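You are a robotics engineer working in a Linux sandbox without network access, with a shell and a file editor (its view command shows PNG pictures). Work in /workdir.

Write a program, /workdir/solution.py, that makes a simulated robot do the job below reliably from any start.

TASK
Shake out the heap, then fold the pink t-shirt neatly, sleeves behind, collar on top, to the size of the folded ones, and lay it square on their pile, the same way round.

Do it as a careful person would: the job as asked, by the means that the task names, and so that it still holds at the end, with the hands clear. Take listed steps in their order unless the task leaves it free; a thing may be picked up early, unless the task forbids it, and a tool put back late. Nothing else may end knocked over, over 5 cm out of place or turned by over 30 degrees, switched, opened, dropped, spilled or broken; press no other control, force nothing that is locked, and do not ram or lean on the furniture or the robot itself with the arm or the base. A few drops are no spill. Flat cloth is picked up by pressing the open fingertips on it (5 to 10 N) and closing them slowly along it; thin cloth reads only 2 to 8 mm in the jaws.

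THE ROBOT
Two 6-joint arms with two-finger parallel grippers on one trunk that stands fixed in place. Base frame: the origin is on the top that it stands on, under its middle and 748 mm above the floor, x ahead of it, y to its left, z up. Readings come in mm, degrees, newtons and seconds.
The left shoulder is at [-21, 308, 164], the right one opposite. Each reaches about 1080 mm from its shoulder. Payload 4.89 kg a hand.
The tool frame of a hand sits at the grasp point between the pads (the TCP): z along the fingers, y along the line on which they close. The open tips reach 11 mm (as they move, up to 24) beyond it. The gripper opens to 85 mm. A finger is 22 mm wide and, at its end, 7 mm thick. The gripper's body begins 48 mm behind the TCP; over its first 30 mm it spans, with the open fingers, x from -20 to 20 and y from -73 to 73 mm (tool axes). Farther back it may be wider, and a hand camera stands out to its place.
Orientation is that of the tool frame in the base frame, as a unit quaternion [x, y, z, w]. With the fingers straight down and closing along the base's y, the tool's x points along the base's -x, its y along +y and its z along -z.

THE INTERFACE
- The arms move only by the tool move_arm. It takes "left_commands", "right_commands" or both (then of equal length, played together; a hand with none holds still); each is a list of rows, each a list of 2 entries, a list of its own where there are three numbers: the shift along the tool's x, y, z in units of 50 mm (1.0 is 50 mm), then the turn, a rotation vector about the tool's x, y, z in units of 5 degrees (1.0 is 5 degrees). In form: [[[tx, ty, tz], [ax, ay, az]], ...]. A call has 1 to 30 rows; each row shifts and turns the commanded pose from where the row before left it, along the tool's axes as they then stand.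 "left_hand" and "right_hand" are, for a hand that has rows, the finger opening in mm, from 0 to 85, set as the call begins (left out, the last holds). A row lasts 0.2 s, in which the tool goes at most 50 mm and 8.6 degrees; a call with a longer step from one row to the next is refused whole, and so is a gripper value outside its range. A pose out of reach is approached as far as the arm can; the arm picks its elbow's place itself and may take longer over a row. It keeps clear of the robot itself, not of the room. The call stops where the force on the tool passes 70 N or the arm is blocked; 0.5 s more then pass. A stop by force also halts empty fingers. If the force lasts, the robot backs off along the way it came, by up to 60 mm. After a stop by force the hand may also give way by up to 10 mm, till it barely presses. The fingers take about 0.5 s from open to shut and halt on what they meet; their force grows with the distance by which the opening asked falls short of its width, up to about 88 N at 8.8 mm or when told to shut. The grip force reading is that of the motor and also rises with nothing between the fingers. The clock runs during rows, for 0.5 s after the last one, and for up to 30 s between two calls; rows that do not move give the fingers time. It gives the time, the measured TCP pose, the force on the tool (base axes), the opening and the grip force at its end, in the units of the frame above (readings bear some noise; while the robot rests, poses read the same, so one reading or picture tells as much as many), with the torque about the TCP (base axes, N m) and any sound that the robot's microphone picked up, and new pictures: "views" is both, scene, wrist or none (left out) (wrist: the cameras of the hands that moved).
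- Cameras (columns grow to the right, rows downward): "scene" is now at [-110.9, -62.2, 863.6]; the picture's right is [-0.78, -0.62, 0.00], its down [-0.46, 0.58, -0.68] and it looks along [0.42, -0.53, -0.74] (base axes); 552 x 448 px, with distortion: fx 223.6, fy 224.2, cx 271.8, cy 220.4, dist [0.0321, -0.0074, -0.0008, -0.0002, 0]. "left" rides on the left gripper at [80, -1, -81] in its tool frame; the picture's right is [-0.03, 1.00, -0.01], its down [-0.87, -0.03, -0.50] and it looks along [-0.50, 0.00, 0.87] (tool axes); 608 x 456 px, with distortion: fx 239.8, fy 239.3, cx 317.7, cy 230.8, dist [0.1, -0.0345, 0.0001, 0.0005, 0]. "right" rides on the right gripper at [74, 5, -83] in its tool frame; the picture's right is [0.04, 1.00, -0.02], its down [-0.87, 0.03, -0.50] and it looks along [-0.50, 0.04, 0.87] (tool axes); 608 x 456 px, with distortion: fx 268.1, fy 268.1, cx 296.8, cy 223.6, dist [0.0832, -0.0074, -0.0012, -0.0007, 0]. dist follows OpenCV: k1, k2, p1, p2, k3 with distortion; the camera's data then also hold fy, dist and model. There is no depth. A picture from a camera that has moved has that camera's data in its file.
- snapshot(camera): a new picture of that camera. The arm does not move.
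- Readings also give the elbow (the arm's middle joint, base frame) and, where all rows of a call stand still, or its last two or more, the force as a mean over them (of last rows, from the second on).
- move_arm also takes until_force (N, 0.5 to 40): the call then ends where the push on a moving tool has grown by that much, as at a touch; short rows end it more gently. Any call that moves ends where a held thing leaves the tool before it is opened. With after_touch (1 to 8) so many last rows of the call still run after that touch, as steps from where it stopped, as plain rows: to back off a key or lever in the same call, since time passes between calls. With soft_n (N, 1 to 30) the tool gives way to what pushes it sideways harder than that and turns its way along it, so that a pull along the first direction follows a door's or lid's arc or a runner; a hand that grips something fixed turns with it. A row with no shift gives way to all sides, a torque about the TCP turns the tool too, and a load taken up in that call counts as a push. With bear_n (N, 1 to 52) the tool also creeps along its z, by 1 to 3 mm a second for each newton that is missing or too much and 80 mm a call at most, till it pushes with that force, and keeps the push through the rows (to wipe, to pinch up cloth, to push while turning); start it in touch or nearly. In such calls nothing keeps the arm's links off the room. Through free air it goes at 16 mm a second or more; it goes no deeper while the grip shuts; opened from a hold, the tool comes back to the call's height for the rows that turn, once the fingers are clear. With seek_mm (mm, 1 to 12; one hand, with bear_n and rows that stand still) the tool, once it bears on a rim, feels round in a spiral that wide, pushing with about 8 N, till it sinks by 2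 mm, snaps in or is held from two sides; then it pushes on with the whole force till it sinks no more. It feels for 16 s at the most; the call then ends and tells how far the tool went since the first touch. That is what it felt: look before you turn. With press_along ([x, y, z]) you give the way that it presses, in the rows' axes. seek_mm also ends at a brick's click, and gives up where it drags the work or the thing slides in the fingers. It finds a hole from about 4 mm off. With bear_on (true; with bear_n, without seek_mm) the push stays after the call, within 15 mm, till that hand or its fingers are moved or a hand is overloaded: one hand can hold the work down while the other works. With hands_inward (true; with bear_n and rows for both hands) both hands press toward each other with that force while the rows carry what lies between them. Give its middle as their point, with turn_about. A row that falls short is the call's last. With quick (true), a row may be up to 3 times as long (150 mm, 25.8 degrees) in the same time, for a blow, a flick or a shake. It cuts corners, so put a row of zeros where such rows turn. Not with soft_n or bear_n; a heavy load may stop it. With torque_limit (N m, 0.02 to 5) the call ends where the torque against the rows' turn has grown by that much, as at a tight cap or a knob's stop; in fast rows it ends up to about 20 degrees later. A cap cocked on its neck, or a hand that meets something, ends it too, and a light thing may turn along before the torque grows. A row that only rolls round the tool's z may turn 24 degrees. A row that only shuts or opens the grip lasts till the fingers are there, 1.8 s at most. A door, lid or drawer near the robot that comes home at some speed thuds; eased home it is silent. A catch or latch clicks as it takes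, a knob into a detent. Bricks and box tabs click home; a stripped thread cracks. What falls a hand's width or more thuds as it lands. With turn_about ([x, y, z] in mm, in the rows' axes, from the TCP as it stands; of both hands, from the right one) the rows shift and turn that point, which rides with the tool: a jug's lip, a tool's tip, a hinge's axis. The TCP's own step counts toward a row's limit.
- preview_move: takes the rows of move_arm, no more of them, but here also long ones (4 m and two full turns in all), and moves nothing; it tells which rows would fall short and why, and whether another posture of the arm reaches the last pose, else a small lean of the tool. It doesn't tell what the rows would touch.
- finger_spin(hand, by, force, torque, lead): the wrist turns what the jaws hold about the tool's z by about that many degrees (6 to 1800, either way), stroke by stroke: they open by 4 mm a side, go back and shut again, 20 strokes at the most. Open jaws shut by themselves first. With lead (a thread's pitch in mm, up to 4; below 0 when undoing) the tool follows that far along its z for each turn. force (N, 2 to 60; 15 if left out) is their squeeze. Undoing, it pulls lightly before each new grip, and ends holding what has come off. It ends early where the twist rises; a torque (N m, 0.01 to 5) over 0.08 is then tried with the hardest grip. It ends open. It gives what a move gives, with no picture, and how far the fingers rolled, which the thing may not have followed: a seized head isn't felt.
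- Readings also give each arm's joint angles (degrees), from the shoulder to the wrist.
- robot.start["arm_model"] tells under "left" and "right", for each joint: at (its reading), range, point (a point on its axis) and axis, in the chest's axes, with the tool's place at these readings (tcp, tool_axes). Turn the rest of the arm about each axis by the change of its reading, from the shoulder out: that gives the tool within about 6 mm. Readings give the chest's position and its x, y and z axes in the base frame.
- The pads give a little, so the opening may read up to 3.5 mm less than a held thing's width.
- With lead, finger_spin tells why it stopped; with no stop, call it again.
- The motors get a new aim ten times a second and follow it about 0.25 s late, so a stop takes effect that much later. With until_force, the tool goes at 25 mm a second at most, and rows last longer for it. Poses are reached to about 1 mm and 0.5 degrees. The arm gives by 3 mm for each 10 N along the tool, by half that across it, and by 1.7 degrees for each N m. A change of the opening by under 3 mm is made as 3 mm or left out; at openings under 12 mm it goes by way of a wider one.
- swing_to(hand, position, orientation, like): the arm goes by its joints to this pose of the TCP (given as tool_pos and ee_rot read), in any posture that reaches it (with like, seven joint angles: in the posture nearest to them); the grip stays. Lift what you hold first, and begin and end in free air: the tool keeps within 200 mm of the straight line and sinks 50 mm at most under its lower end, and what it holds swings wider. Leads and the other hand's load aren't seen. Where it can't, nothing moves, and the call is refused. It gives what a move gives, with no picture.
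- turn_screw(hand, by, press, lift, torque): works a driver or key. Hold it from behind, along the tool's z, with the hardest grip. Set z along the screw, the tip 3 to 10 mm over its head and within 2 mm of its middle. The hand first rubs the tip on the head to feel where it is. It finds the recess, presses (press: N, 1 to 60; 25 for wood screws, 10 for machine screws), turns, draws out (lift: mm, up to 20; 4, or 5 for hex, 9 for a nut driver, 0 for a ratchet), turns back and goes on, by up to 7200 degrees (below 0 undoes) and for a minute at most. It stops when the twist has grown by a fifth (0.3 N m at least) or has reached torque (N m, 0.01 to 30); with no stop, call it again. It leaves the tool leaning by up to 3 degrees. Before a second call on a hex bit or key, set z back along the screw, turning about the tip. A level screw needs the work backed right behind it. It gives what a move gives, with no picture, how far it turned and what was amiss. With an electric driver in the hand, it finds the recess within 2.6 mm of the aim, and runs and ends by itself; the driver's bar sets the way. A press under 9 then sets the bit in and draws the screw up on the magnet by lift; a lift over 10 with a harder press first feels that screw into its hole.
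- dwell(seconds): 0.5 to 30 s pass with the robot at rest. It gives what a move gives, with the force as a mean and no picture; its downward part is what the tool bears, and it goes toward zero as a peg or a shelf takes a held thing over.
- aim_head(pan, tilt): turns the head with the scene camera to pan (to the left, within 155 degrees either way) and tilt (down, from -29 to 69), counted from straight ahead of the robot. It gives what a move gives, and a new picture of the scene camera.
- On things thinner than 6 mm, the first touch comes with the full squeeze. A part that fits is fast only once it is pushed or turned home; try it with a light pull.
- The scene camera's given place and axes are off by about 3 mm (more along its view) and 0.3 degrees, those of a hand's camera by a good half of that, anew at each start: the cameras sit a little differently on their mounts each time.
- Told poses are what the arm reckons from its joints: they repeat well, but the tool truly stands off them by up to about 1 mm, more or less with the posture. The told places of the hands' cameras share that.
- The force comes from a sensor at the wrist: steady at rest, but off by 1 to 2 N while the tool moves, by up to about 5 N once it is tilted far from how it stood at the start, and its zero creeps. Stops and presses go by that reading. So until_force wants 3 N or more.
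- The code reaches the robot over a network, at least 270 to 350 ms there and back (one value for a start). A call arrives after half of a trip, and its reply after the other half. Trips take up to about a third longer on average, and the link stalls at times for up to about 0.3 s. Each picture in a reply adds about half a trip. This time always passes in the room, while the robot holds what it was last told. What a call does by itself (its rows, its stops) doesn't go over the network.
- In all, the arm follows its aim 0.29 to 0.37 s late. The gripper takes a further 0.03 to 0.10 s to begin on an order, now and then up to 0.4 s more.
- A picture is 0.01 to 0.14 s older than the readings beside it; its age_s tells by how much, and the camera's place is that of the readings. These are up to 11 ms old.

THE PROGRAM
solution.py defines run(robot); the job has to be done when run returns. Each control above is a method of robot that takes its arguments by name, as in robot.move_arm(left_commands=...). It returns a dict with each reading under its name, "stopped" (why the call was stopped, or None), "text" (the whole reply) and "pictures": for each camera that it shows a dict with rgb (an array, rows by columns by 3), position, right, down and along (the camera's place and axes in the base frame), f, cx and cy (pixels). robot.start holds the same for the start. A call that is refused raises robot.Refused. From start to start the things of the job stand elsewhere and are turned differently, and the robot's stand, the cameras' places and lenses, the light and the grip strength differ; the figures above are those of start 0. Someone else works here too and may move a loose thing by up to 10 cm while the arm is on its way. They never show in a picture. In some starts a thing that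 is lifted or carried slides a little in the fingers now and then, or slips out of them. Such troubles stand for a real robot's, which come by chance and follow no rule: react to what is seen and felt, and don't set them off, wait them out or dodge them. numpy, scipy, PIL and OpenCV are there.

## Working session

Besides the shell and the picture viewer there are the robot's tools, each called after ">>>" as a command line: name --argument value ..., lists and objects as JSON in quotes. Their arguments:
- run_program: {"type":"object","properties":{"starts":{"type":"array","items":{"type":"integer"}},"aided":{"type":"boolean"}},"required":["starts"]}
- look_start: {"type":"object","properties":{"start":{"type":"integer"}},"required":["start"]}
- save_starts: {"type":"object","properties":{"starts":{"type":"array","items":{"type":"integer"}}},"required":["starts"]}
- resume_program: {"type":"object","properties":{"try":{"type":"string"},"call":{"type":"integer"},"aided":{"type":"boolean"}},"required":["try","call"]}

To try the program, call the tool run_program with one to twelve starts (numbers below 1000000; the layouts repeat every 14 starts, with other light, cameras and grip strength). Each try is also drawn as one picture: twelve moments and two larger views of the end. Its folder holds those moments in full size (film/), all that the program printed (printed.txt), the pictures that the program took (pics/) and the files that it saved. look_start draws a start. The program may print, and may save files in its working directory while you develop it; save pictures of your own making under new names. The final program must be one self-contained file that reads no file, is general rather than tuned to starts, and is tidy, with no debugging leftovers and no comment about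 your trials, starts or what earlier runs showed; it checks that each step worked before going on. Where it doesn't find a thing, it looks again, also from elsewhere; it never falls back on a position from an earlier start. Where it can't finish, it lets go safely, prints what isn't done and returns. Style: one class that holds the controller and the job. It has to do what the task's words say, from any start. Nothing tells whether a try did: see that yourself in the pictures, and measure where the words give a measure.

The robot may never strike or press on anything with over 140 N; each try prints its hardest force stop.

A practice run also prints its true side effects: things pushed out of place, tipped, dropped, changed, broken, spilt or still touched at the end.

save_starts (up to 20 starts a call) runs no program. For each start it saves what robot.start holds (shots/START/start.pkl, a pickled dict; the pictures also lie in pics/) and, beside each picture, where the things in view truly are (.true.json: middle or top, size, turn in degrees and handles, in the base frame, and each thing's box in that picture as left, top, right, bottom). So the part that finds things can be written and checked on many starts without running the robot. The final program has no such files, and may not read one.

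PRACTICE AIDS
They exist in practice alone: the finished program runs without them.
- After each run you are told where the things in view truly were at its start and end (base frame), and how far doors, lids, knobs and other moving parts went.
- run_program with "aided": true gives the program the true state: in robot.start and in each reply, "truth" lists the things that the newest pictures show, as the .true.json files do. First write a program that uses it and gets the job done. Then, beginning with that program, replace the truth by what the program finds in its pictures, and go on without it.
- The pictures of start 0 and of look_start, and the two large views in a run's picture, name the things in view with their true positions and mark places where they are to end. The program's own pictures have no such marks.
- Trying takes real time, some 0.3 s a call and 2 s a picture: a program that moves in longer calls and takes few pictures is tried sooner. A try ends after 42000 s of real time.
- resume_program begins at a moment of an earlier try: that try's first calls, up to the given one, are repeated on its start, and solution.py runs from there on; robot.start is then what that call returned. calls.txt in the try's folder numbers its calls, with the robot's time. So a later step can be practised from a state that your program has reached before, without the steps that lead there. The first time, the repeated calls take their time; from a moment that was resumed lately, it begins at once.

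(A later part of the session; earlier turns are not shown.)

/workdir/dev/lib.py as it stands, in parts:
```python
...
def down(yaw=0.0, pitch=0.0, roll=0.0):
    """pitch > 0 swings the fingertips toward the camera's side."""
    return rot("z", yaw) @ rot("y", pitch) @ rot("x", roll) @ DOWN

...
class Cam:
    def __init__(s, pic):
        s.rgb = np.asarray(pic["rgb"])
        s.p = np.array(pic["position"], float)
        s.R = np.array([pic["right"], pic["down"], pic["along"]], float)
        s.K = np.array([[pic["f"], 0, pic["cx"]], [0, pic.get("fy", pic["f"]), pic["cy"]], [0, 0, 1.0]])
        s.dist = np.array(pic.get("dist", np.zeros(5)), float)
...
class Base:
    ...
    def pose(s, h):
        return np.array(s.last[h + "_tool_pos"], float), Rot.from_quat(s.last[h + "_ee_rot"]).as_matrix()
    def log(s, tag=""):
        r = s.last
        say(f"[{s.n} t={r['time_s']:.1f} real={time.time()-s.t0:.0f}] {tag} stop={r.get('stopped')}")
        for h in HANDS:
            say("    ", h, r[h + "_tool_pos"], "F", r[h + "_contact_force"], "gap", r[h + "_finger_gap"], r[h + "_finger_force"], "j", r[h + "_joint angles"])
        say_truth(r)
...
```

View /workdir/tmp/a.png

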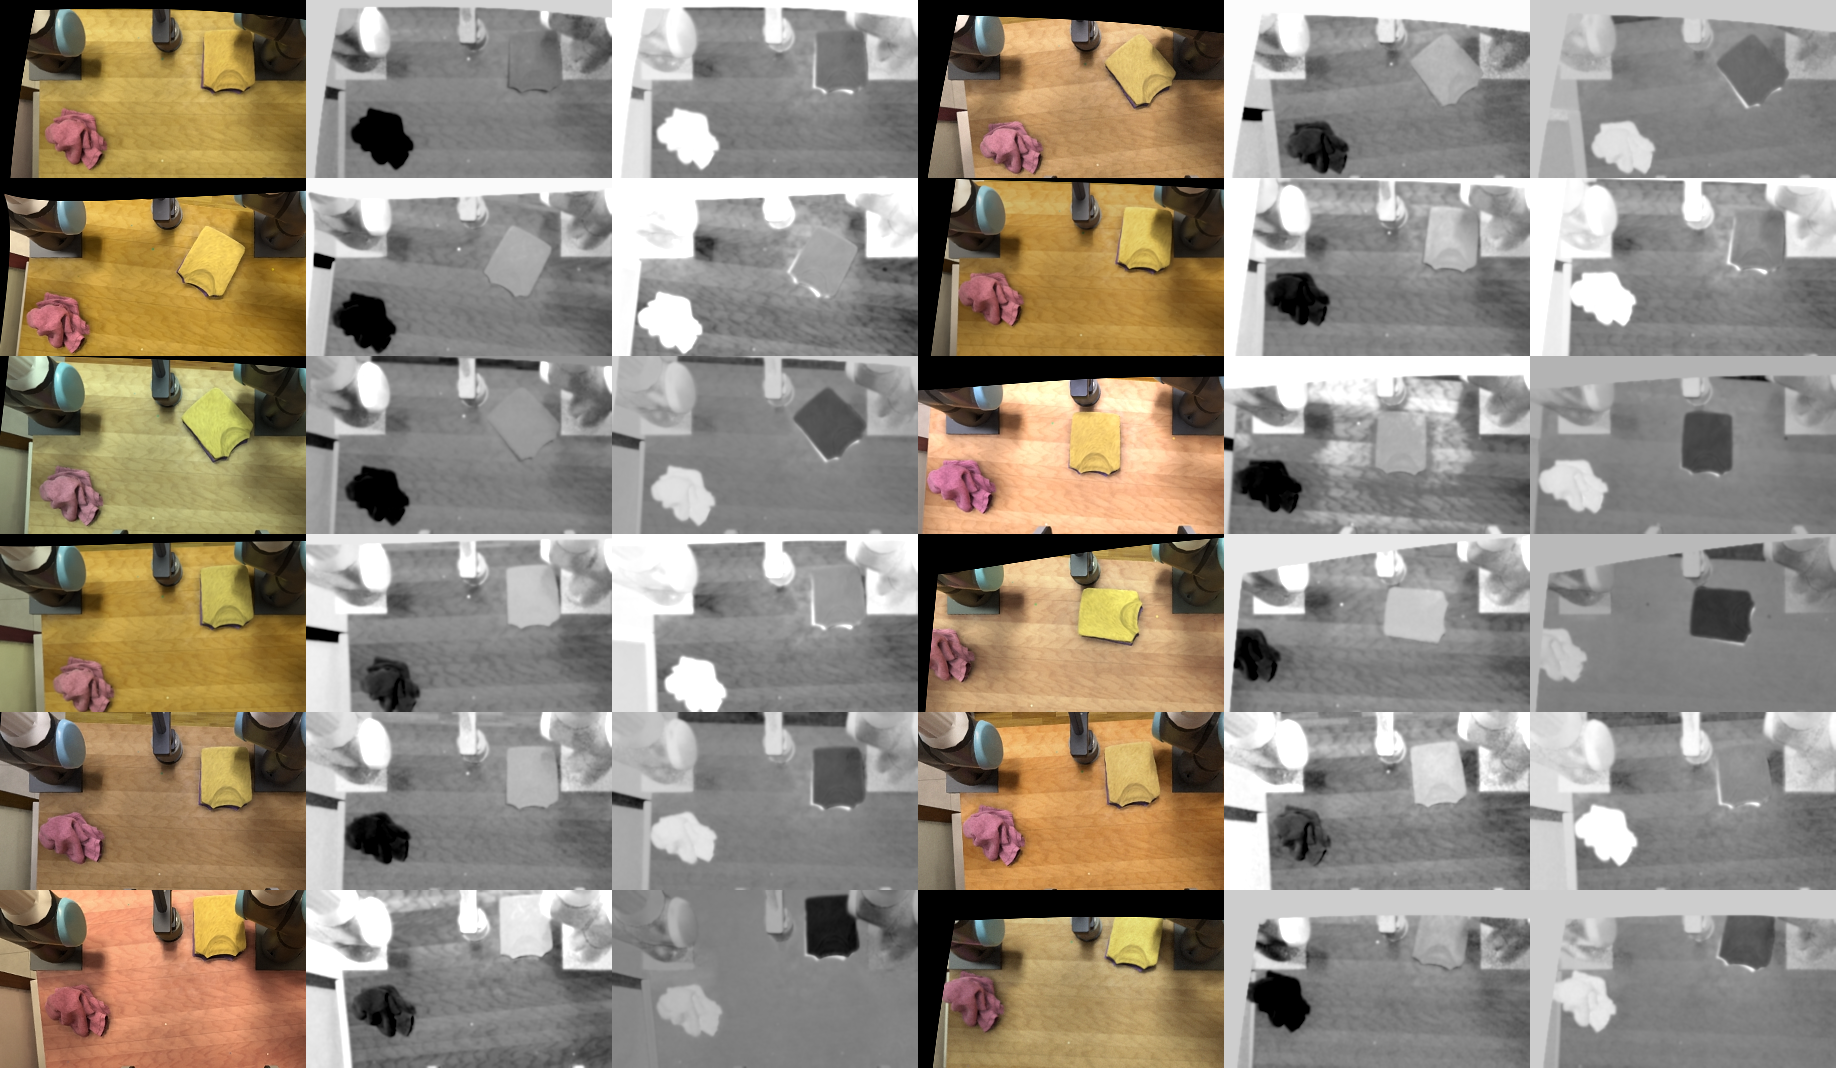

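```bash
cd /workdir/dev; cat > p0_head.py <<'EOF'
"""Shake out a heaped t-shirt, fold it and lay it on the pile of folded ones.

Lengths are in mm and angles in degrees, in the robot's base frame. A hand's pose is
[x, y, z, yaw, lean_x, lean_y]: the fingers point down, are turned by yaw, and the
wrist is then leant over the TCP toward (lean_x, lean_y) by that vector's length.
"""
import itertools

import cv2
import numpy as np
from scipy import ndimage, optimize
from scipy.spatial import cKDTree
from scipy.spatial.transform import Rotation

HANDS = ("left", "right")
EOF
cat > p1_geom.py <<'EOF'


# ---------------------------------------------------------------- geometry

def vec(*parts):
    return np.hstack(parts).astype(float)


def unit(v):
    return v / (np.linalg.norm(v, axis=-1, keepdims=True) + 1e-9)


def toward(angle):
    return vec(np.cos(np.radians(angle)), np.sin(np.radians(angle)))


def heading(v):
    return float(np.degrees(np.arctan2(v[1], v[0])))


def wrap(angle):
    return (angle + 180.0) % 360.0 - 180.0


def to_world(frame, points):
    """Plane points given in frame = (x, y, angle), in the base frame."""
    return np.asarray(points, float) @ np.array([toward(frame[2]), toward(frame[2] + 90)]) + frame[:2]


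def to_frame(frame, points):
    return (np.asarray(points, float) - frame[:2]) @ np.array([toward(frame[2]), toward(frame[2] + 90)]).T


def resample(polygon, step):
    """Evenly spaced points round a closed polygon."""
    ring = np.vstack([polygon, polygon[:1]])
    run = vec(0, np.cumsum(np.linalg.norm(np.diff(ring, axis=0), axis=1)))
    at = np.linspace(0, run[-1], max(int(round(run[-1] / step)), 4), endpoint=False)
    return np.column_stack([np.interp(at, run, ring[:, k]) for k in range(2)])


def normals(ring, span=2):
    """Outward normals of an anticlockwise ring of points."""
    tangent = unit(np.roll(ring, -span, 0) - np.roll(ring, span, 0))
    return np.column_stack([tangent[:, 1], -tangent[:, 0]])


def tool_axes(pose):
    lean = Rotation.from_rotvec([-pose[5], pose[4], 0], degrees=True)
    return (lean * Rotation.from_euler("z", pose[3], degrees=True)).as_matrix() * [-1, 1, -1]


# ---------------------------------------------------------------- the arms' shape

ARM_FOOT = {"left": vec(60, 420, 164), "right": vec(60, -420, 164)}
UPPER_ARM, FOREARM, SIDESTEP, WRIST, HAND = 425.0, 392.0, 134.0, 100.0, 242.0
JOINT_LOW, JOINT_HIGH = vec(-60, -60, 14, -55, 20, -169), vec(120, 90, 160, 200, 160, 169)
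TRUNK = np.array([[0, 0, 40, 55], [0, 0, 120, 50], [30, 0, 170, 40], [-60, 0, 180, 40]]
                 + [[-130, 0, z, 35] for z in range(200, 800, 50)] + [[-130, 0, 860, 90]], float)


def arm_shape(hand, pose):
    """Joint angles and covering spheres (x, y, z, radius) of an arm; None if out of reach.

    The spheres come in two arrays: foot and upper arm, then forearm and hand.
    """
    side = 1.0 if hand == "right" else -1.0
    axes, foot, up = tool_axes(pose), ARM_FOOT[hand], vec(0, 0, 1)
    x, z, tcp = axes[:, 0], axes[:, 2], pose[:3]
    wrist = tcp - HAND * z
    span = np.linalg.norm((wrist - foot)[:2])
    if span <= SIDESTEP:
        return None
    turn = heading(wrist - foot) - side * np.degrees(np.arcsin(SIDESTEP / span))
    out, inward = vec(toward(turn), 0), side * vec(toward(turn + 90), 0)
    link = unit(side * np.cross(z, inward))
    knuckle = wrist - WRIST * link - SIDESTEP * inward
    ahead, above = (knuckle - foot) @ out, (knuckle - foot)[2]
    cosine = (ahead ** 2 + above ** 2 - UPPER_ARM ** 2 - FOREARM ** 2) / (2 * UPPER_ARM * FOREARM)
    if abs(cosine) >= 1:
        return None
    bend = np.arccos(cosine)
    lift = np.arctan2(ahead, above) - np.arctan2(FOREARM * np.sin(bend), UPPER_ARM + FOREARM * cosine)
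    joints = vec(side * turn, np.degrees([
        lift, bend, lift + bend + np.arctan2(link[2], link @ out), np.arccos(z @ inward),
        side * np.arctan2(np.cross(x, link) @ z, -link @ x)]))
    elbow = foot + UPPER_ARM * (np.sin(lift) * out + np.cos(lift) * up)

    def rod(a, b, radius, count):
        return np.column_stack([np.linspace(a, b, count), np.full(count, radius)])

    inner = np.vstack([rod(foot - 130 * up, foot, 75, 3), rod(foot, foot + 150 * inward, 65, 3),
                       rod(foot + 138 * inward, elbow + 138 * inward, 52, 8),
                       rod(elbow, elbow + 150 * inward, 65, 3)])
    outer = np.vstack([rod(elbow, knuckle, 45, 8), rod(knuckle - 15 * inward, knuckle + SIDESTEP * inward, 48, 3),
                       rod(wrist - 15 * z, tcp - 90 * z, 46, 5), rod(tcp - 50 * z, tcp - 10 * z, 35, 2),
                       rod(tcp + 50 * x - 90 * z, tcp + 85 * x - 90 * z, 25, 2)])
    return joints, inner, outer


def gap(a, b):
    """The least distance between two sets of spheres."""
    return float((np.linalg.norm(a[:, None, :3] - b[None, :, :3], axis=2) - a[:, None, 3] - b[None, :, 3]).min())
EOF
cat > p2_vision.py <<'EOF'


# ---------------------------------------------------------------- pictures as maps of the table

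CELL = 2.0
MAP_ORIGIN = vec(-250, -850)
MAP = np.stack(np.meshgrid(np.arange(570), np.arange(850), indexing="ij"), -1) * CELL + MAP_ORIGIN


def project(picture, points):
    """Pixels of base-frame points in a hand's picture, and whether the picture shows them."""
    rays = points - picture["position"]
    depth = np.maximum(rays @ picture["along"], 1e-3)
    x, y = np.clip(rays @ picture["right"] / depth, -3, 3), np.clip(rays @ picture["down"] / depth, -3, 3)
    r2 = x * x + y * y
    k1, k2, p1, p2, k3 = picture.get("dist", np.zeros(5))
    gain = 1 + r2 * (k1 + r2 * (k2 + r2 * k3))
    u = picture["cx"] + picture["f"] * (x * gain + 2 * p1 * x * y + p2 * (r2 + 2 * x * x))
    v = picture["cy"] + picture.get("fy", picture["f"]) * (y * gain + p1 * (r2 + 2 * y * y) + 2 * p2 * x * y)
    rows, columns = picture["rgb"].shape[:2]
    shown = (r2 < 2.4) & (u > 1) & (u < columns - 2) & (v > 1) & (v < rows - 2)
    # The open fingers hide the rays that meet their camera-side face.
    eye, ray = (picture["position"] - picture["tcp"]) @ picture["axes"], rays @ picture["axes"]
    reach = (13 - eye[0]) / np.minimum(ray[..., 0], -1e-3)
    across, along = np.abs(eye[1] + reach * ray[..., 1]), eye[2] + reach * ray[..., 2]
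    hidden = (along < -40) | ((along < 18) & (across > 26) & (across < 70 - 0.7 * along))
    return u.astype(np.float32), v.astype(np.float32), shown & ~hidden


def log_colour(picture):
    """Channels log(G/R), log(B/G) and log brightness: the first two hardly change in shadow."""
    red, green, blue = cv2.split(np.log(cv2.GaussianBlur(picture["rgb"].astype(np.float32), (0, 0), 0.7) + 8))
    return cv2.merge([green - red, blue - green, (red + green) / 2])


def top_view(picture, z):
    """The picture's log colours on the map at height z, and which cells it shows."""
    u, v, shown = project(picture, np.dstack([MAP, np.full(MAP.shape[:2], z)]))
    return cv2.remap(log_colour(picture), u, v, cv2.INTER_LINEAR), shown


def sample(picture, colours, points, z):
    """Log colours at plane points of any array shape; NaN where the picture doesn't show them."""
    u, v, shown = project(picture, np.concatenate([points, np.full(points.shape[:-1] + (1,), z)], -1))
    values = np.stack([ndimage.map_coordinates(colours[..., k], [v, u], order=1) for k in range(3)], -1)
    values[~shown] = np.nan
    return values


def disc(radius):
    size = 2 * int(radius / CELL) + 1
    return cv2.getStructuringElement(cv2.MORPH_ELLIPSE, (size, size))


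def morph(mask, operation, radius):
    return cv2.morphologyEx(mask.astype(np.uint8), operation, disc(radius)).astype(bool)


def fill(polygon):
    mask = np.zeros(MAP.shape[:2], np.uint8)
    cv2.fillPoly(mask, [np.round((polygon - MAP_ORIGIN) / CELL).astype(np.int32)[:, ::-1]], 1)
    return mask.astype(bool)


def outline(mask):
    """The smoothed, anticlockwise outline of a map mask, one point every CELL mm."""
    ring = max(cv2.findContours(mask.astype(np.uint8), cv2.RETR_EXTERNAL, cv2.CHAIN_APPROX_NONE)[0], key=len)
    ring = ndimage.gaussian_filter1d(ring[:, 0, ::-1] * CELL + MAP_ORIGIN, 1.2, axis=0, mode="wrap")
    if cv2.contourArea(ring.astype(np.float32), oriented=True) < 0:
        ring = ring[::-1]
    return resample(ring + normals(ring) * CELL / 2, CELL)


def wood_colour(colours, shown):
    """The bare top's log colour: the commonest one before the robot, pink left out."""
    zone = colours[shown & (np.abs(MAP[..., 0] - 330) < 250) & (np.abs(MAP[..., 1]) < 480)]
    pinkness = zone[:, 1] - zone[:, 0]
    return np.median(zone[pinkness < np.percentile(pinkness, 25) + 0.25], axis=0)


def find_table(pictures, z):
    """The top's frame: its origin is the far right corner, its x points away from the robot."""
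    views = [(p, log_colour(p), wood_colour(*top_view(p, z))) for p in pictures]

    def best_edge(angles, offsets, span):
        scores = []
        for angle in angles:
            line = offsets[:, None, None] * toward(angle) + span[None, :, None] * toward(angle + 90)
            score = 0
            for picture, colours, wood in views:
                inside, outside = (sample(picture, colours, line + d * toward(angle), z) for d in (-7, 7))
                step = np.minimum(np.linalg.norm((inside - outside) * [2, 1, 1], axis=-1), 0.6)
                woody = np.exp(-np.sum(((inside - wood) / [0.15, 0.25, 0.7]) ** 2, axis=-1))
                score = score + np.nansum(step * woody, axis=1)
            scores.append(score)
        scores = ndimage.gaussian_filter(np.array(scores), (0.5, 1))
        i, j = np.unravel_index(np.argmax(scores), scores.shape)
        return angles[i], offsets[j]

    angle, far = best_edge(np.arange(-24, 24.1, 0.75), np.arange(480.0, 900, 4), np.arange(-480.0, 480, 16))
    _, right = best_edge([angle - 90], np.arange(340.0, 850, 4), np.arange(far - 440, far - 50, 8))
    return vec(far * toward(angle) + right * toward(angle - 90), angle)


def find_pink(pictures, z, table):
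    """Map mask of the pink cloth: the cells that are pink in every picture that shows them.

    Also gives the mask of its print and that of all cells shown. None if there is no pink cloth.
    """
    local = to_frame(table, MAP)
    on_top = (local[..., 0] < 4) & (local[..., 1] > -4) & (local[..., 1] < 1100) & (local[..., 0] > -780)
    pink, seen = on_top.copy(), np.zeros_like(on_top)
    pale = np.zeros_like(on_top)
    for picture in pictures:
        colours, shown = top_view(picture, z)
        wood = wood_colour(colours, shown)
        red, blue, light = -colours[..., 0], colours[..., 1], colours[..., 2]
        sure = shown & on_top & (red + blue > max(0.3, wood[1] - wood[0] + 0.25)) & (red > blue + 0.05)
        sure = morph(sure & (blue > wood[1] + 0.12) & (light > wood[2] - 1.2), cv2.MORPH_OPEN, 10)
        if sure.sum() < 200:
            pink &= ~shown
            continue
        cloth = np.median(colours[sure], axis=0)
        axis = (cloth - wood)[:2] * [0.4, 1]
        mine = ((colours - wood)[..., :2] @ axis > 0.55 * (cloth - wood)[:2] @ axis) & (red > blue - 0.02)
        mine &= red + blue > 0.5 * (cloth[1] - cloth[0])
        pale |= shown & (red + blue < 0.4 * (cloth[1] - cloth[0])) & (light > cloth[2] - 0.3)
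        pink &= mine | ~shown
        seen |= shown
    labels, count = ndimage.label(morph(pink & seen, cv2.MORPH_OPEN, 2))
    if count == 0:
        return None
    mask = labels == 1 + np.argmax(np.bincount(labels.ravel())[1:])
    mask = ndimage.binary_fill_holes(morph(mask, cv2.MORPH_CLOSE, 4))
    if mask.sum() * CELL ** 2 < 6000:
        return None
    return {"mask": mask, "outline": outline(mask), "middle": MAP[mask].mean(axis=0), "area": mask.sum() * CELL ** 2,
            "print": morph(pale & morph(mask, cv2.MORPH_ERODE, 8), cv2.MORPH_OPEN, 2),
            "whole": (morph(mask, cv2.MORPH_DILATE, 4) & ~seen).sum() < 8}
EOF
cat > v.py <<'EOF'
"""offline helpers on top of the solution's parts"""
import json, glob, time, pickle, sys, os
from PIL import Image
for _f in sorted(glob.glob('/workdir/dev/p[0-9]_*.py')):
    exec(compile(open(_f).read(), _f, 'exec'))
np.set_printoptions(precision=1, suppress=True, linewidth=170)
def load(path):
    path = path.replace('.png', '')
    if not path.startswith('/'): path = '/workdir/runs/' + path
    rd = lambda f: {k: (np.array(v) if isinstance(v, list) else v) for k, v in json.load(open(f)).items()}
    d = rd(path + '.json'); d['rgb'] = np.array(Image.open(path + '.png').convert('RGB'))
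    h = path.split('_')[-1]
    d0 = rd(os.path.dirname(path) + f'/000_{h}.json')
    C = lambda q: np.array([q['right'], q['down'], q['along']]).T
    d['axes'] = C(d) @ C(d0).T @ np.diag([-1., 1, -1])
    d['tcp'] = d['position'] - d['axes'] @ vec(77, 0, -82)
    return d
def rgbmap(p, z):
    u, v, s = project(p, np.dstack([MAP, np.full(MAP.shape[:2], z)]))
    im = cv2.remap(p['rgb'], u, v, cv2.INTER_CUBIC); im[~s] //= 2
    return im
class Canvas:
    def __init__(s, p, z, x=(-150, 800), y=(-750, 750), mm=2.0, grid=100):
        s.x, s.y, s.mm = x, y, mm
        X, Y = np.meshgrid(np.arange(*x, mm), np.arange(*y, mm), indexing='ij')
        s.im = None
        for q in (p if isinstance(p, list) else [p]):
            u, v, sh = project(q, np.stack([X, Y, np.full_like(X, z)], -1))
            im = cv2.remap(q['rgb'], u, v, cv2.INTER_CUBIC)
            d = np.hypot(X - q['position'][0], Y - q['position'][1]) + 1e4 * ~sh
            im[~sh] //= 2
            if s.im is None: s.im, best = im, d
            else: s.im[d < best] = im[d < best]; best = np.minimum(d, best)
        for a in range(-1000, 1000, grid):
            cv2.putText(s.im, str(a), (0, s.px((a, 0))[1] + 3), 0, .33, (255, 255, 255)); cv2.putText(s.im, '|' + str(a), (s.px((0, a))[0], 10), 0, .33, (255, 255, 255))
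    def px(s, p): return int(round((p[1] - s.y[0]) / s.mm)), int(round((p[0] - s.x[0]) / s.mm))
    def line(s, pts, col=(0, 255, 0), closed=True):
        cv2.polylines(s.im, [np.array([s.px(p) for p in pts])], closed, col, 1, cv2.LINE_AA); return s
    def dot(s, p, col=(0, 255, 255), t='', r=3):
        cv2.circle(s.im, s.px(p), r, col, -1)
        if t: cv2.putText(s.im, t, s.px(p), 0, .4, (255, 255, 255))
        return s
    def text(s, t, row=0):
        for c, w in (((0, 0, 0), 3), ((255, 255, 255), 1)): cv2.putText(s.im, t, (30, 26 + 14 * row), 0, .42, c, w)
        return s
def mont(ims, cols=3, out='/workdir/tmp/a.png'):
    ims = [i.im if isinstance(i, Canvas) else i for i in ims]
    h = max(i.shape[0] for i in ims); w = max(i.shape[1] for i in ims); cols = min(cols, len(ims))
    W = np.zeros((h * ((len(ims) + cols - 1) // cols), w * cols, 3), np.uint8)
    for k, i in enumerate(ims):
        if i.ndim == 2: i = np.dstack([i] * 3)
        W[k // cols * h:k // cols * h + i.shape[0], k % cols * w:k % cols * w + i.shape[1]] = i
    Image.fromarray(W).save(out)
EOF
python3 -c "
from v import *
ims=[]
for i in range(1,13):
    P=[load(f'004_start{i}/pics/001_{h}') for h in HANDS]
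    t=time.time(); T=find_table(P,-4); t1=time.time(); S=find_pink(P,0,T); print(i,T,S['area'],S['whole'],round(t1-t,2),round(time.time()-t1,2))
    ims.append(Canvas(P,-4,mm=3.2).line(to_world(T,[[-750,0],[0,0],[0,1200]]),closed=False).line(S['outline']))
mont(ims,4)
"
```

```text
1 [ 689.7 -489.1   -0.8] 26924.0 True 0.4 0.12
2 [ 759.5 -393.5    6.8] 28716.0 False 0.35 0.12
3 [ 676.6 -579.5   -6.8] 27628.0 True 0.36 0.13
4 [ 661.3 -490.3   -2.2] 27820.0 True 0.34 0.12
5 [ 673.1 -532.    -3. ] 26012.0 True 0.36 0.12
6 [ 692.5 -626.6   -3.8] 27448.0 True 0.34 0.12
7 [ 718.3 -452.1    2.2] 26616.0 True 0.39 0.13
8 [ 709.5 -678.1   -3. ] 28388.0 True 0.36 0.12
9 [ 676.8 -503.    -2.2] 28096.0 True 0.35 0.12
10 [ 714.  -444.3    2.2] 26816.0 True 0.36 0.12
11 [ 642.3 -447.3    6. ] 28012.0 True 0.35 0.12
12 [ 643.5 -533.7   -2.2] 27412.0 True 0.38 0.14
```

View /workdir/tmp/a.png

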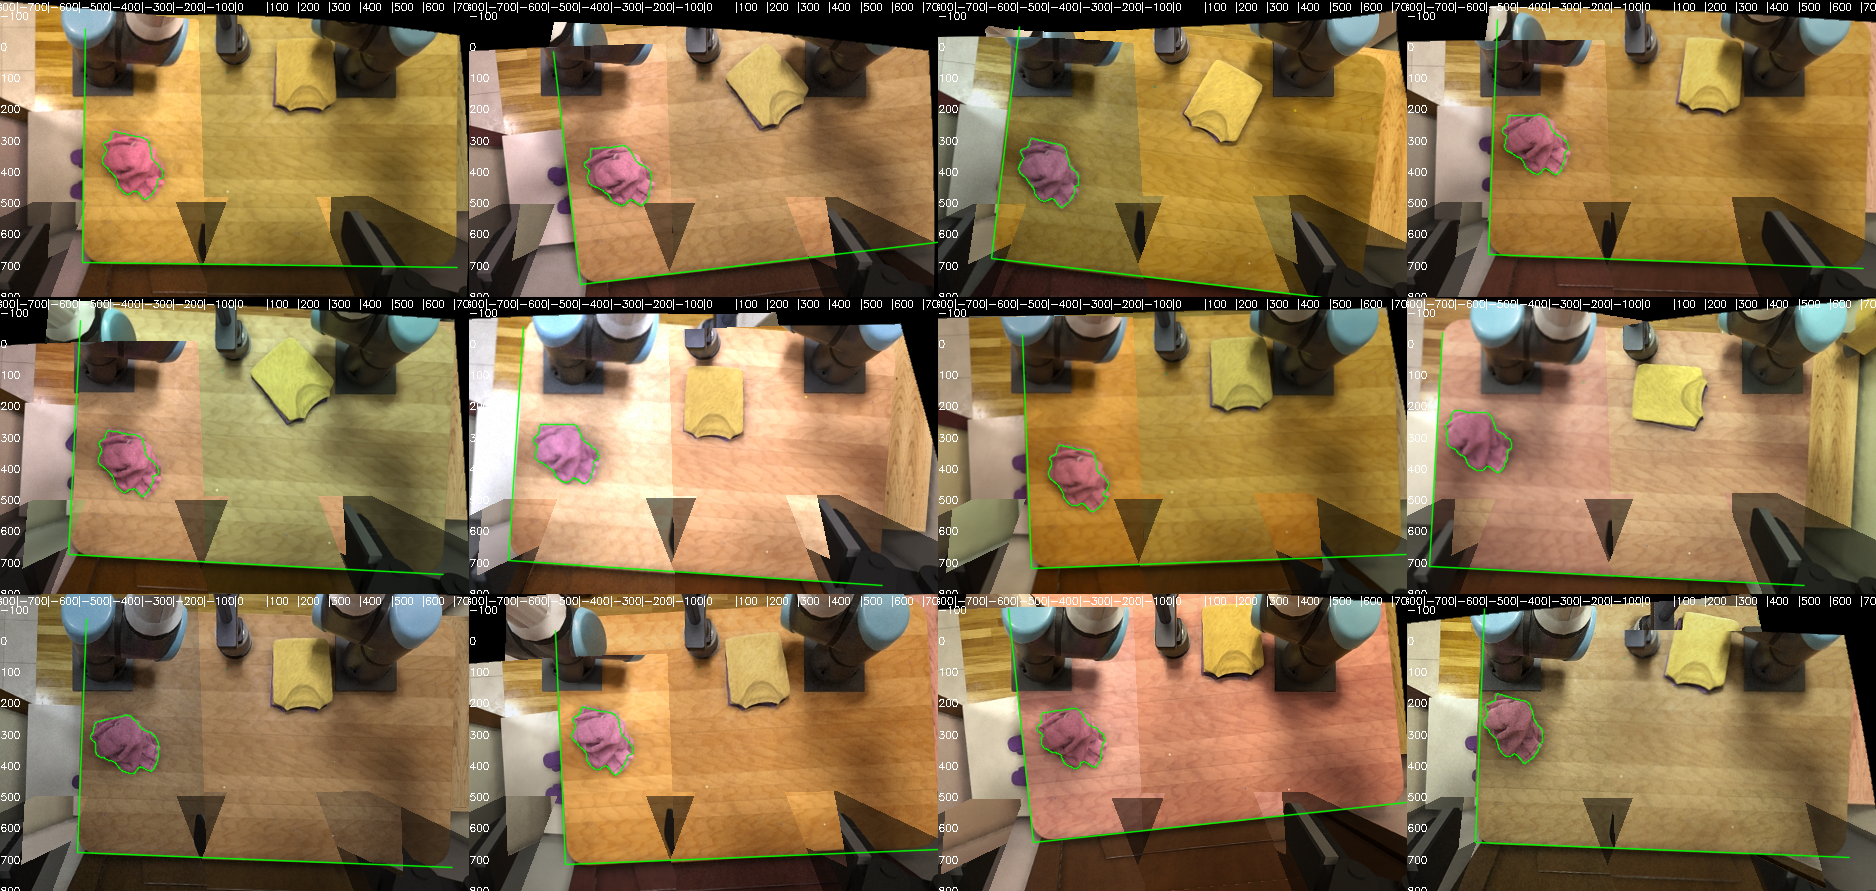

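```bash
cd /workdir/dev; sed -i 's/(across > 26) & (across < 70 - 0.7 \* along))/(across > 26) \& (across < np.maximum(58, 45 - 1.5 * along)))/' p2_vision.py; python3 -c "
from v import *
ims=[]
for k in (1,4,7):
    T=find_table([load(f'004_start{k}/pics/001_{h}') for h in HANDS],-4)
    p=load(f'005_start{k}/pics/011_right'); S=find_pink([p],0,T)
    ap=cv2.approxPolyDP(S['outline'].astype(np.float32),4,True)[:,0]
    print(k,[tuple(int(v) for v in a) for a in ap])
    c=Canvas(p,0,x=(180,680),y=(-280,280),mm=1).line(S['outline'])
    for a in ap: c.dot(a)
    ims.append(c)
for f,cx,cy,z in (('003_start0/pics/001_left',102,186,21),('004_start6/pics/001_left',197,39,22),('004_start3/pics/001_left',183,161,23)):
    c=Canvas(load(f),z+2,x=(cx-150,cx+150),y=(cy-165,cy+165),mm=.6,grid=20).dot((cx,cy))
    if cx==197:
        for a in [[290,127],[86,112],[80,-27],[281,-59]]: c.dot(a)
    ims.append(c)
mont(ims,3)
"
```

```text
1 [(349, -174), (435, -149), (435, -117), (441, -110), (481, -115), (500, -84), (502, -61), (535, -41), (550, -24), (517, 40), (504, 97), (473, 139), (465, 182), (467, 226), (485, 262), (473, 264), (463, 294), (449, 308), (427, 287), (432, 247), (426, 229), (356, 171), (338, 140), (318, 69), (299, 41), (308, 3), (311, -68), (339, -165)]
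4 [(343, -143), (399, -158), (437, -160), (453, -128), (463, -127), (494, -148), (527, -123), (538, -97), (577, -90), (601, -77), (602, -59), (586, 15), (497, -6), (516, 141), (513, 152), (484, 147), (465, 116), (433, 86), (406, 74), (400, 47), (359, -36)]
7 [(57, 127), (61, 123), (190, 119), (198, 127), (201, 148), (211, 152), (229, 114), (221, 28), (223, 0), (252, 12), (271, 32), (282, 26), (288, 5), (282, -17), (274, -22), (253, -14), (239, -35), (250, -50), (272, -41), (280, -45), (286, -66), (278, -88), (267, -94), (251, -80), (220, -70), (213, -91), (213, -144), (249, -230), (276, -244), (285, -241), (302, -187), (399, -208), (486, -210), (508, -75), (511, 96), (302, 116), (285, 149), (245, 190), (218, 167), (200, 167), (185, 129)]
```

View /workdir/tmp/a.png

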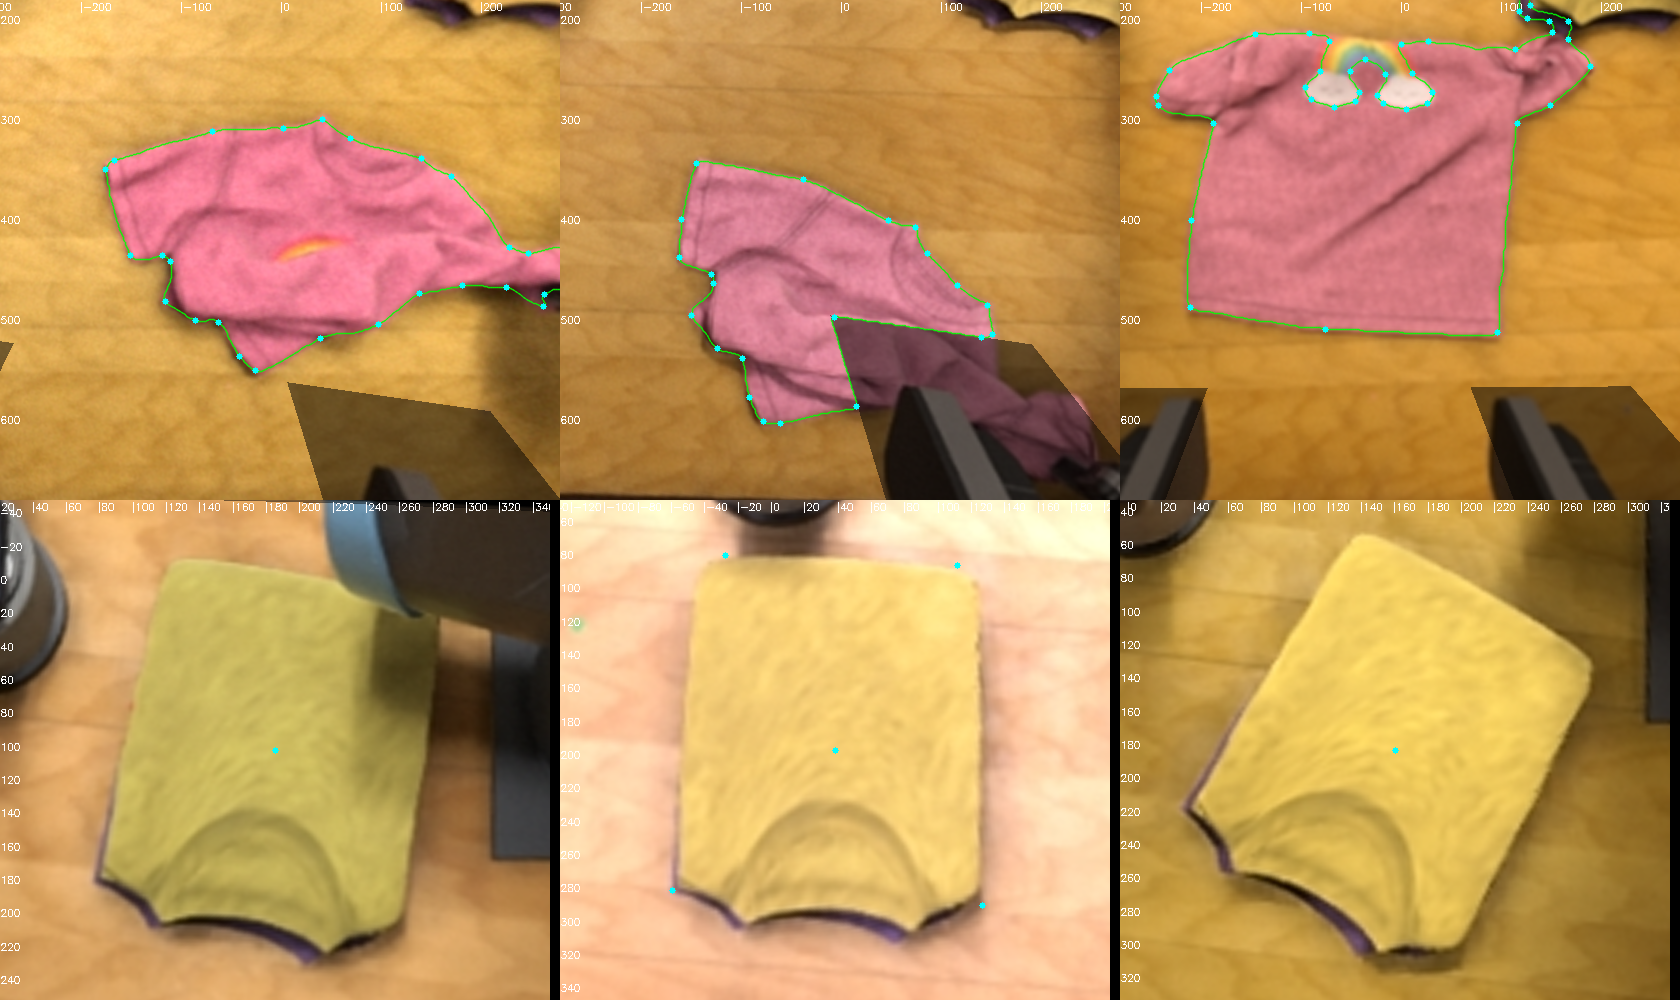

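```bash
cd /workdir/dev; python3 - <<'EOF'
s=open('p2_vision.py').read()
s=s[:s.index('def find_pink')]+'''def find_pink(pictures, z, region):
    """The pink cloth within a map region: the cells that are pink in every picture that shows them."""
    pink, seen = region.copy(), np.zeros_like(region)
    printed = region.copy()
    for picture in pictures:
        colours, shown = top_view(picture, z)
        wood = wood_colour(colours, shown)
        red, blue, light = -colours[..., 0], colours[..., 1], colours[..., 2]
        sure = shown & region & (red + blue > max(0.3, wood[1] - wood[0] + 0.25)) & (red > blue + 0.05)
        sure = morph(sure & (blue > wood[1] + 0.12) & (light > wood[2] - 1.2), cv2.MORPH_OPEN, 10)
        if sure.sum() < 200:
            continue
        cloth = np.median(colours[sure], axis=0)
        axis = (cloth - wood)[:2] * [0.4, 1]
        pinkness = (red + blue) / (cloth[1] - cloth[0])
        unlike_wood = (colours - wood)[..., :2] @ axis > 0.55 * (cloth - wood)[:2] @ axis
        pink &= (unlike_wood & (pinkness > 0.4) & (red > blue - 0.02)) | ~shown
        printed &= ((pinkness < 0.45) & (blue > wood[1] + 0.15) & (light > cloth[2] - 0.25)) | ~shown
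        seen |= shown
    labels, count = ndimage.label(morph(pink & seen, cv2.MORPH_OPEN, 2))
    if count == 0:
        return None
    mask = labels == 1 + np.argmax(np.bincount(labels.ravel())[1:])
    printed = morph(printed & seen & morph(mask, cv2.MORPH_CLOSE, 50), cv2.MORPH_OPEN, 4)
    mask |= morph(printed, cv2.MORPH_DILATE, 24) & morph(mask | printed, cv2.MORPH_CLOSE, 24)
    mask = ndimage.binary_fill_holes(morph(mask, cv2.MORPH_CLOSE, 2))
    area = mask.sum() * CELL ** 2
    if area < 6000:
        return None
    return {"mask": mask, "outline": outline(mask), "middle": MAP[mask].mean(axis=0), "area": area,
            "print": MAP[printed & mask], "whole": (morph(mask, cv2.MORPH_DILATE, 4) & ~seen).sum() < 8}
'''
open('p2_vision.py','w').write(s)
s=open('p1_geom.py').read()
s=s.replace('''rod(tcp - 50 * z, tcp - 10 * z, 35, 2),
''','''rod(tcp - 25 * z, tcp, 28, 2),
                       rod(tcp - 68 * z - 42 * y, tcp - 68 * z + 42 * y, 26, 3),
''').replace('x, z, tcp = axes[:, 0], axes[:, 2], pose[:3]','(x, y, z), tcp = axes.T, pose[:3]')
open('p1_geom.py','w').write(s)
EOF
cat > p3_shapes.py <<'EOF'


# ---------------------------------------------------------------- shirt shapes

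def mirrored(half):
    """A whole anticlockwise outline from its left half, which runs from the collar down."""
    half = np.array(half, float)
    return np.vstack([half, (half * [1, -1])[-2:0:-1]])


# Both outlines start between the neck points, with x toward the collar; they are scaled to what is seen.
FOLDED = mirrored([[-11, 0], [-8, 28], [0, 51], [-20, 92], [-110, 88], [-210, 82], [-220, 72], [-220, 0]])
SPREAD = mirrored([[-11, 0], [-8, 28], [0, 52], [-37, 136], [-115, 247], [-192, 190], [-165, 152],
                   [-400, 154], [-400, 0]])
NECK, SHOULDER, CUFF_TOP, CUFF_LOW, ARMPIT, HEM = SPREAD[2:8]


def guess_piles(picture, z, region):
    """Likely frames of a folded yellow shirt in one picture, the best first."""
    colours, shown = top_view(picture, z)
    colours = cv2.GaussianBlur(colours * np.float32([1.6, 0.8, 0.45]), (0, 0), 1.5)[::2, ::2]
    shown, region, places = morph(shown, cv2.MORPH_ERODE, 8)[::2, ::2], region[::2, ::2], MAP[::2, ::2]
    slopes = np.gradient(colours, axis=(0, 1))
    edges = [np.minimum(np.linalg.norm(slopes[0] * c + slopes[1] * s, axis=-1) / 0.045, 1) * shown
             for c, s in (toward(a).astype(np.float32) for a in np.arange(12) * 15)]
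    edges = [cv2.GaussianBlur(edge - 0.5 * edges[(k + 6) % 12], (0, 0), 0.8) for k, edge in enumerate(edges)]
    mean = cv2.blur(colours[..., :2], (27, 27))
    spread = np.sqrt(np.maximum(cv2.blur(colours[..., :2] ** 2, (27, 27)) - mean ** 2, 0).sum(axis=-1))
    yellow = (mean[..., 0] > -0.55) & (mean[..., 1] < -0.28) & (spread < 0.07) & shown & region
    yellow[:40], yellow[-40:], yellow[:, :40], yellow[:, -40:] = False, False, False, False
    rows, columns = np.nonzero(yellow)
    if len(rows) == 0:
        return []
    ring = resample(FOLDED, 10)
    middle = vec(FOLDED[:, 0].min() / 2, 0)
    guesses = []
    for angle in np.arange(-180.0, 180, 6):
        turned = to_world(vec(0, 0, angle), ring - middle)
        score = sum(edges[round(heading(n) / 15) % 12][rows + round(p[0] / (2 * CELL)), columns + round(p[1] / (2 * CELL))]
                    for p, n in zip(turned, normals(turned, 1))) / len(ring)
        k = np.argmax(score)
        guesses.append((score[k], vec(to_world(vec(places[rows[k], columns[k]], angle), -middle), angle)))
    guesses.sort(key=lambda guess: -guess[0])
    best = guesses[0]
    opposite = next(g for g in guesses if abs(wrap(g[1][2] - best[1][2])) > 150)
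    return [frame for score, frame in (best, opposite) if score > 0.2]


def fit_pile(pictures, frame, z, size=None):
    """Fit the folded outline to where the top shirt's colour ends; without a size, also its size and height."""
    ring = resample(FOLDED, 6)
    inner = np.stack(np.meshgrid(np.arange(-170, -60, 10), np.arange(-50, 51, 10)), -1).reshape(-1, 2)
    views = []
    for picture in pictures:
        colours = log_colour(picture)
        top = sample(picture, colours, to_world(frame, inner), z)
        if np.isfinite(top).mean() > 0.5:
            unlike = np.linalg.norm((colours - np.nanmedian(top, axis=0)) / [0.07, 0.2, 0.7], axis=-1)
            views.append((picture, np.minimum(unlike, 1.6) / 1.6, colours))
    if not views:
        return None

    def unpack(step):
        if size is not None:
            return frame + step * [1, 1, 0.5], size, z
        return frame + step[:3] * [1, 1, 0.5], 1 + step[3:5] / 150, z + step[5]

    def contrast(step, width):
        where, scale, height = unpack(step)
        points = to_world(where, ring * scale)
        probes = points + np.array([-1, -0.4, 0.4, 1])[:, None, None] * width * normals(points, 1)
        total = 0.0
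        for picture, unlike, _ in views:
            u, v, shown = project(picture, np.dstack([probes, np.full(probes.shape[:2], height)]))
            total += np.mean(vec(-1, -1, 1, 1) @ cv2.remap(unlike.astype(np.float32), u, v, cv2.INTER_LINEAR)
                             * shown.all(axis=0)) / 2
        return total / len(views) - 2e-5 * np.sum(step[3:] ** 2)

    step = np.zeros(6 if size is None else 3)
    for width in (12.0, 5.0):
        simplex = np.vstack([step, step + 0.6 * width * np.eye(len(step))])
        step = optimize.minimize(lambda s: -contrast(s, width), step, method="Nelder-Mead",
                                 options={"initial_simplex": simplex, "xatol": 0.2, "fatol": 1e-3}).x
    where, scale, height = unpack(step)
    # The neck band shows as dark arcs round the middle of the collar end.
    arcs = np.arange(40.0, 84, 2)[:, None, None] * np.array([toward(a) for a in range(130, 231, 5)]) * [1, 0.85]
    band = 0.0
    for picture, _, colours in views:
        light = sample(picture, colours, to_world(where, arcs * scale), height + 6)[..., 2]
        band += np.mean(np.nan_to_num(np.abs(light[4:] + light[:-4] - 2 * light[2:-2]))) / len(views)
    return {"frame": where, "size": scale, "z": height, "contrast": contrast(step, 5.0), "band": band}


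def find_pile(pictures, z, region, size=None):
    """The top shirt of the pile, searched for in the first picture and fitted in all of them."""
    fits = [fit_pile(pictures, frame, z, size) for frame in guess_piles(pictures[0], z, region)]
    fits = [fit for fit in fits if fit and fit["contrast"] > 0.2]
    return max(fits, key=lambda fit: fit["contrast"] + 2 * fit["band"], default=None)
EOF
sed -i 's/views.append((picture, np.minimum(unlike, 1.6) \/ 1.6, colours))/views.append((picture, np.minimum(unlike \/ 1.6, 1).astype(np.float32), colours))/; s/cv2.remap(unlike.astype(np.float32), u/cv2.remap(unlike, u/' p3_shapes.py
python3 -c "
from v import *
np.set_printoptions(precision=2)
ims=[]
for i in range(1,13):
    P=[load(f'004_start{i}/pics/001_{h}') for h in HANDS]
    T=find_table(P,-4); loc=to_frame(T,MAP); reg=(loc[...,0]<0)&(loc[...,1]>0)&(loc[...,1]<1150)&(loc[...,0]>-800)
    t=time.time(); G=guess_piles(P[0],24,reg); t1=time.time()
    F=[fit_pile(P[:1],g,24,vec(1,1)) for g in G]
    print(i,[(f['frame'].round().tolist(),round(float(f['contrast']),2),round(float(f['band']),3)) for f in F],round(t1-t,2),round(time.time()-t1,2))
    f=find_pile(P[:1],24,reg,vec(1,1))
    ims.append(Canvas(P[0],24,x=(-110,340),y=(-100,380),mm=1.6).line(to_world(f['frame'],FOLDED*f['size']),(0,0,255)))
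mont(ims,6)
"
```

```text
1 [([205.0, 225.0, 1.0], 0.36, 0.046), ([-23.0, 228.0, -183.0], 0.29, 0.02)] 0.54 0.05
2 [([216.0, 271.0, 40.0], 0.5, 0.048), ([36.0, 132.0, -145.0], 0.39, 0.015)] 0.47 0.05
3 [([278.0, 110.0, -28.0], 0.46, 0.049), ([77.0, 217.0, 151.0], 0.33, 0.015)] 0.43 0.05
4 [([209.0, 210.0, -4.0], 0.33, 0.042), ([-18.0, 236.0, -189.0], 0.27, 0.016)] 0.49 0.05
5 [([205.0, 257.0, 42.0], 0.52, 0.046), ([29.0, 111.0, -143.0], 0.41, 0.014)] 0.57 0.05
6 [([301.0, 35.0, -1.0], 0.54, 0.044), ([75.0, 47.0, -185.0], 0.39, 0.012)] 0.12 0.06
7 [([212.0, 223.0, 5.0], 0.49, 0.042), ([-17.0, 212.0, -180.0], 0.39, 0.018)] 0.53 0.05
8 [([178.0, 199.0, 84.0], 0.57, 0.043), ([146.0, -25.0, -101.0], 0.41, 0.014)] 0.12 0.05
9 [([224.0, 216.0, 2.0], 0.49, 0.047), ([-4.0, 217.0, -183.0], 0.38, 0.019)] 0.47 0.05
10 [([211.0, 183.0, 8.0], 0.57, 0.04), ([-15.0, 159.0, -177.0], 0.41, 0.013)] 0.28 0.05
11 [([122.0, 197.0, 5.0], 0.41, 0.052), ([-106.0, 190.0, -181.0], 0.36, 0.013)] 0.12 0.05
12 [([153.0, 164.0, -10.0], 0.3, 0.045), ([-43.0, 206.0, 166.0], 0.17, 0.011)] 0.53 0.06
```

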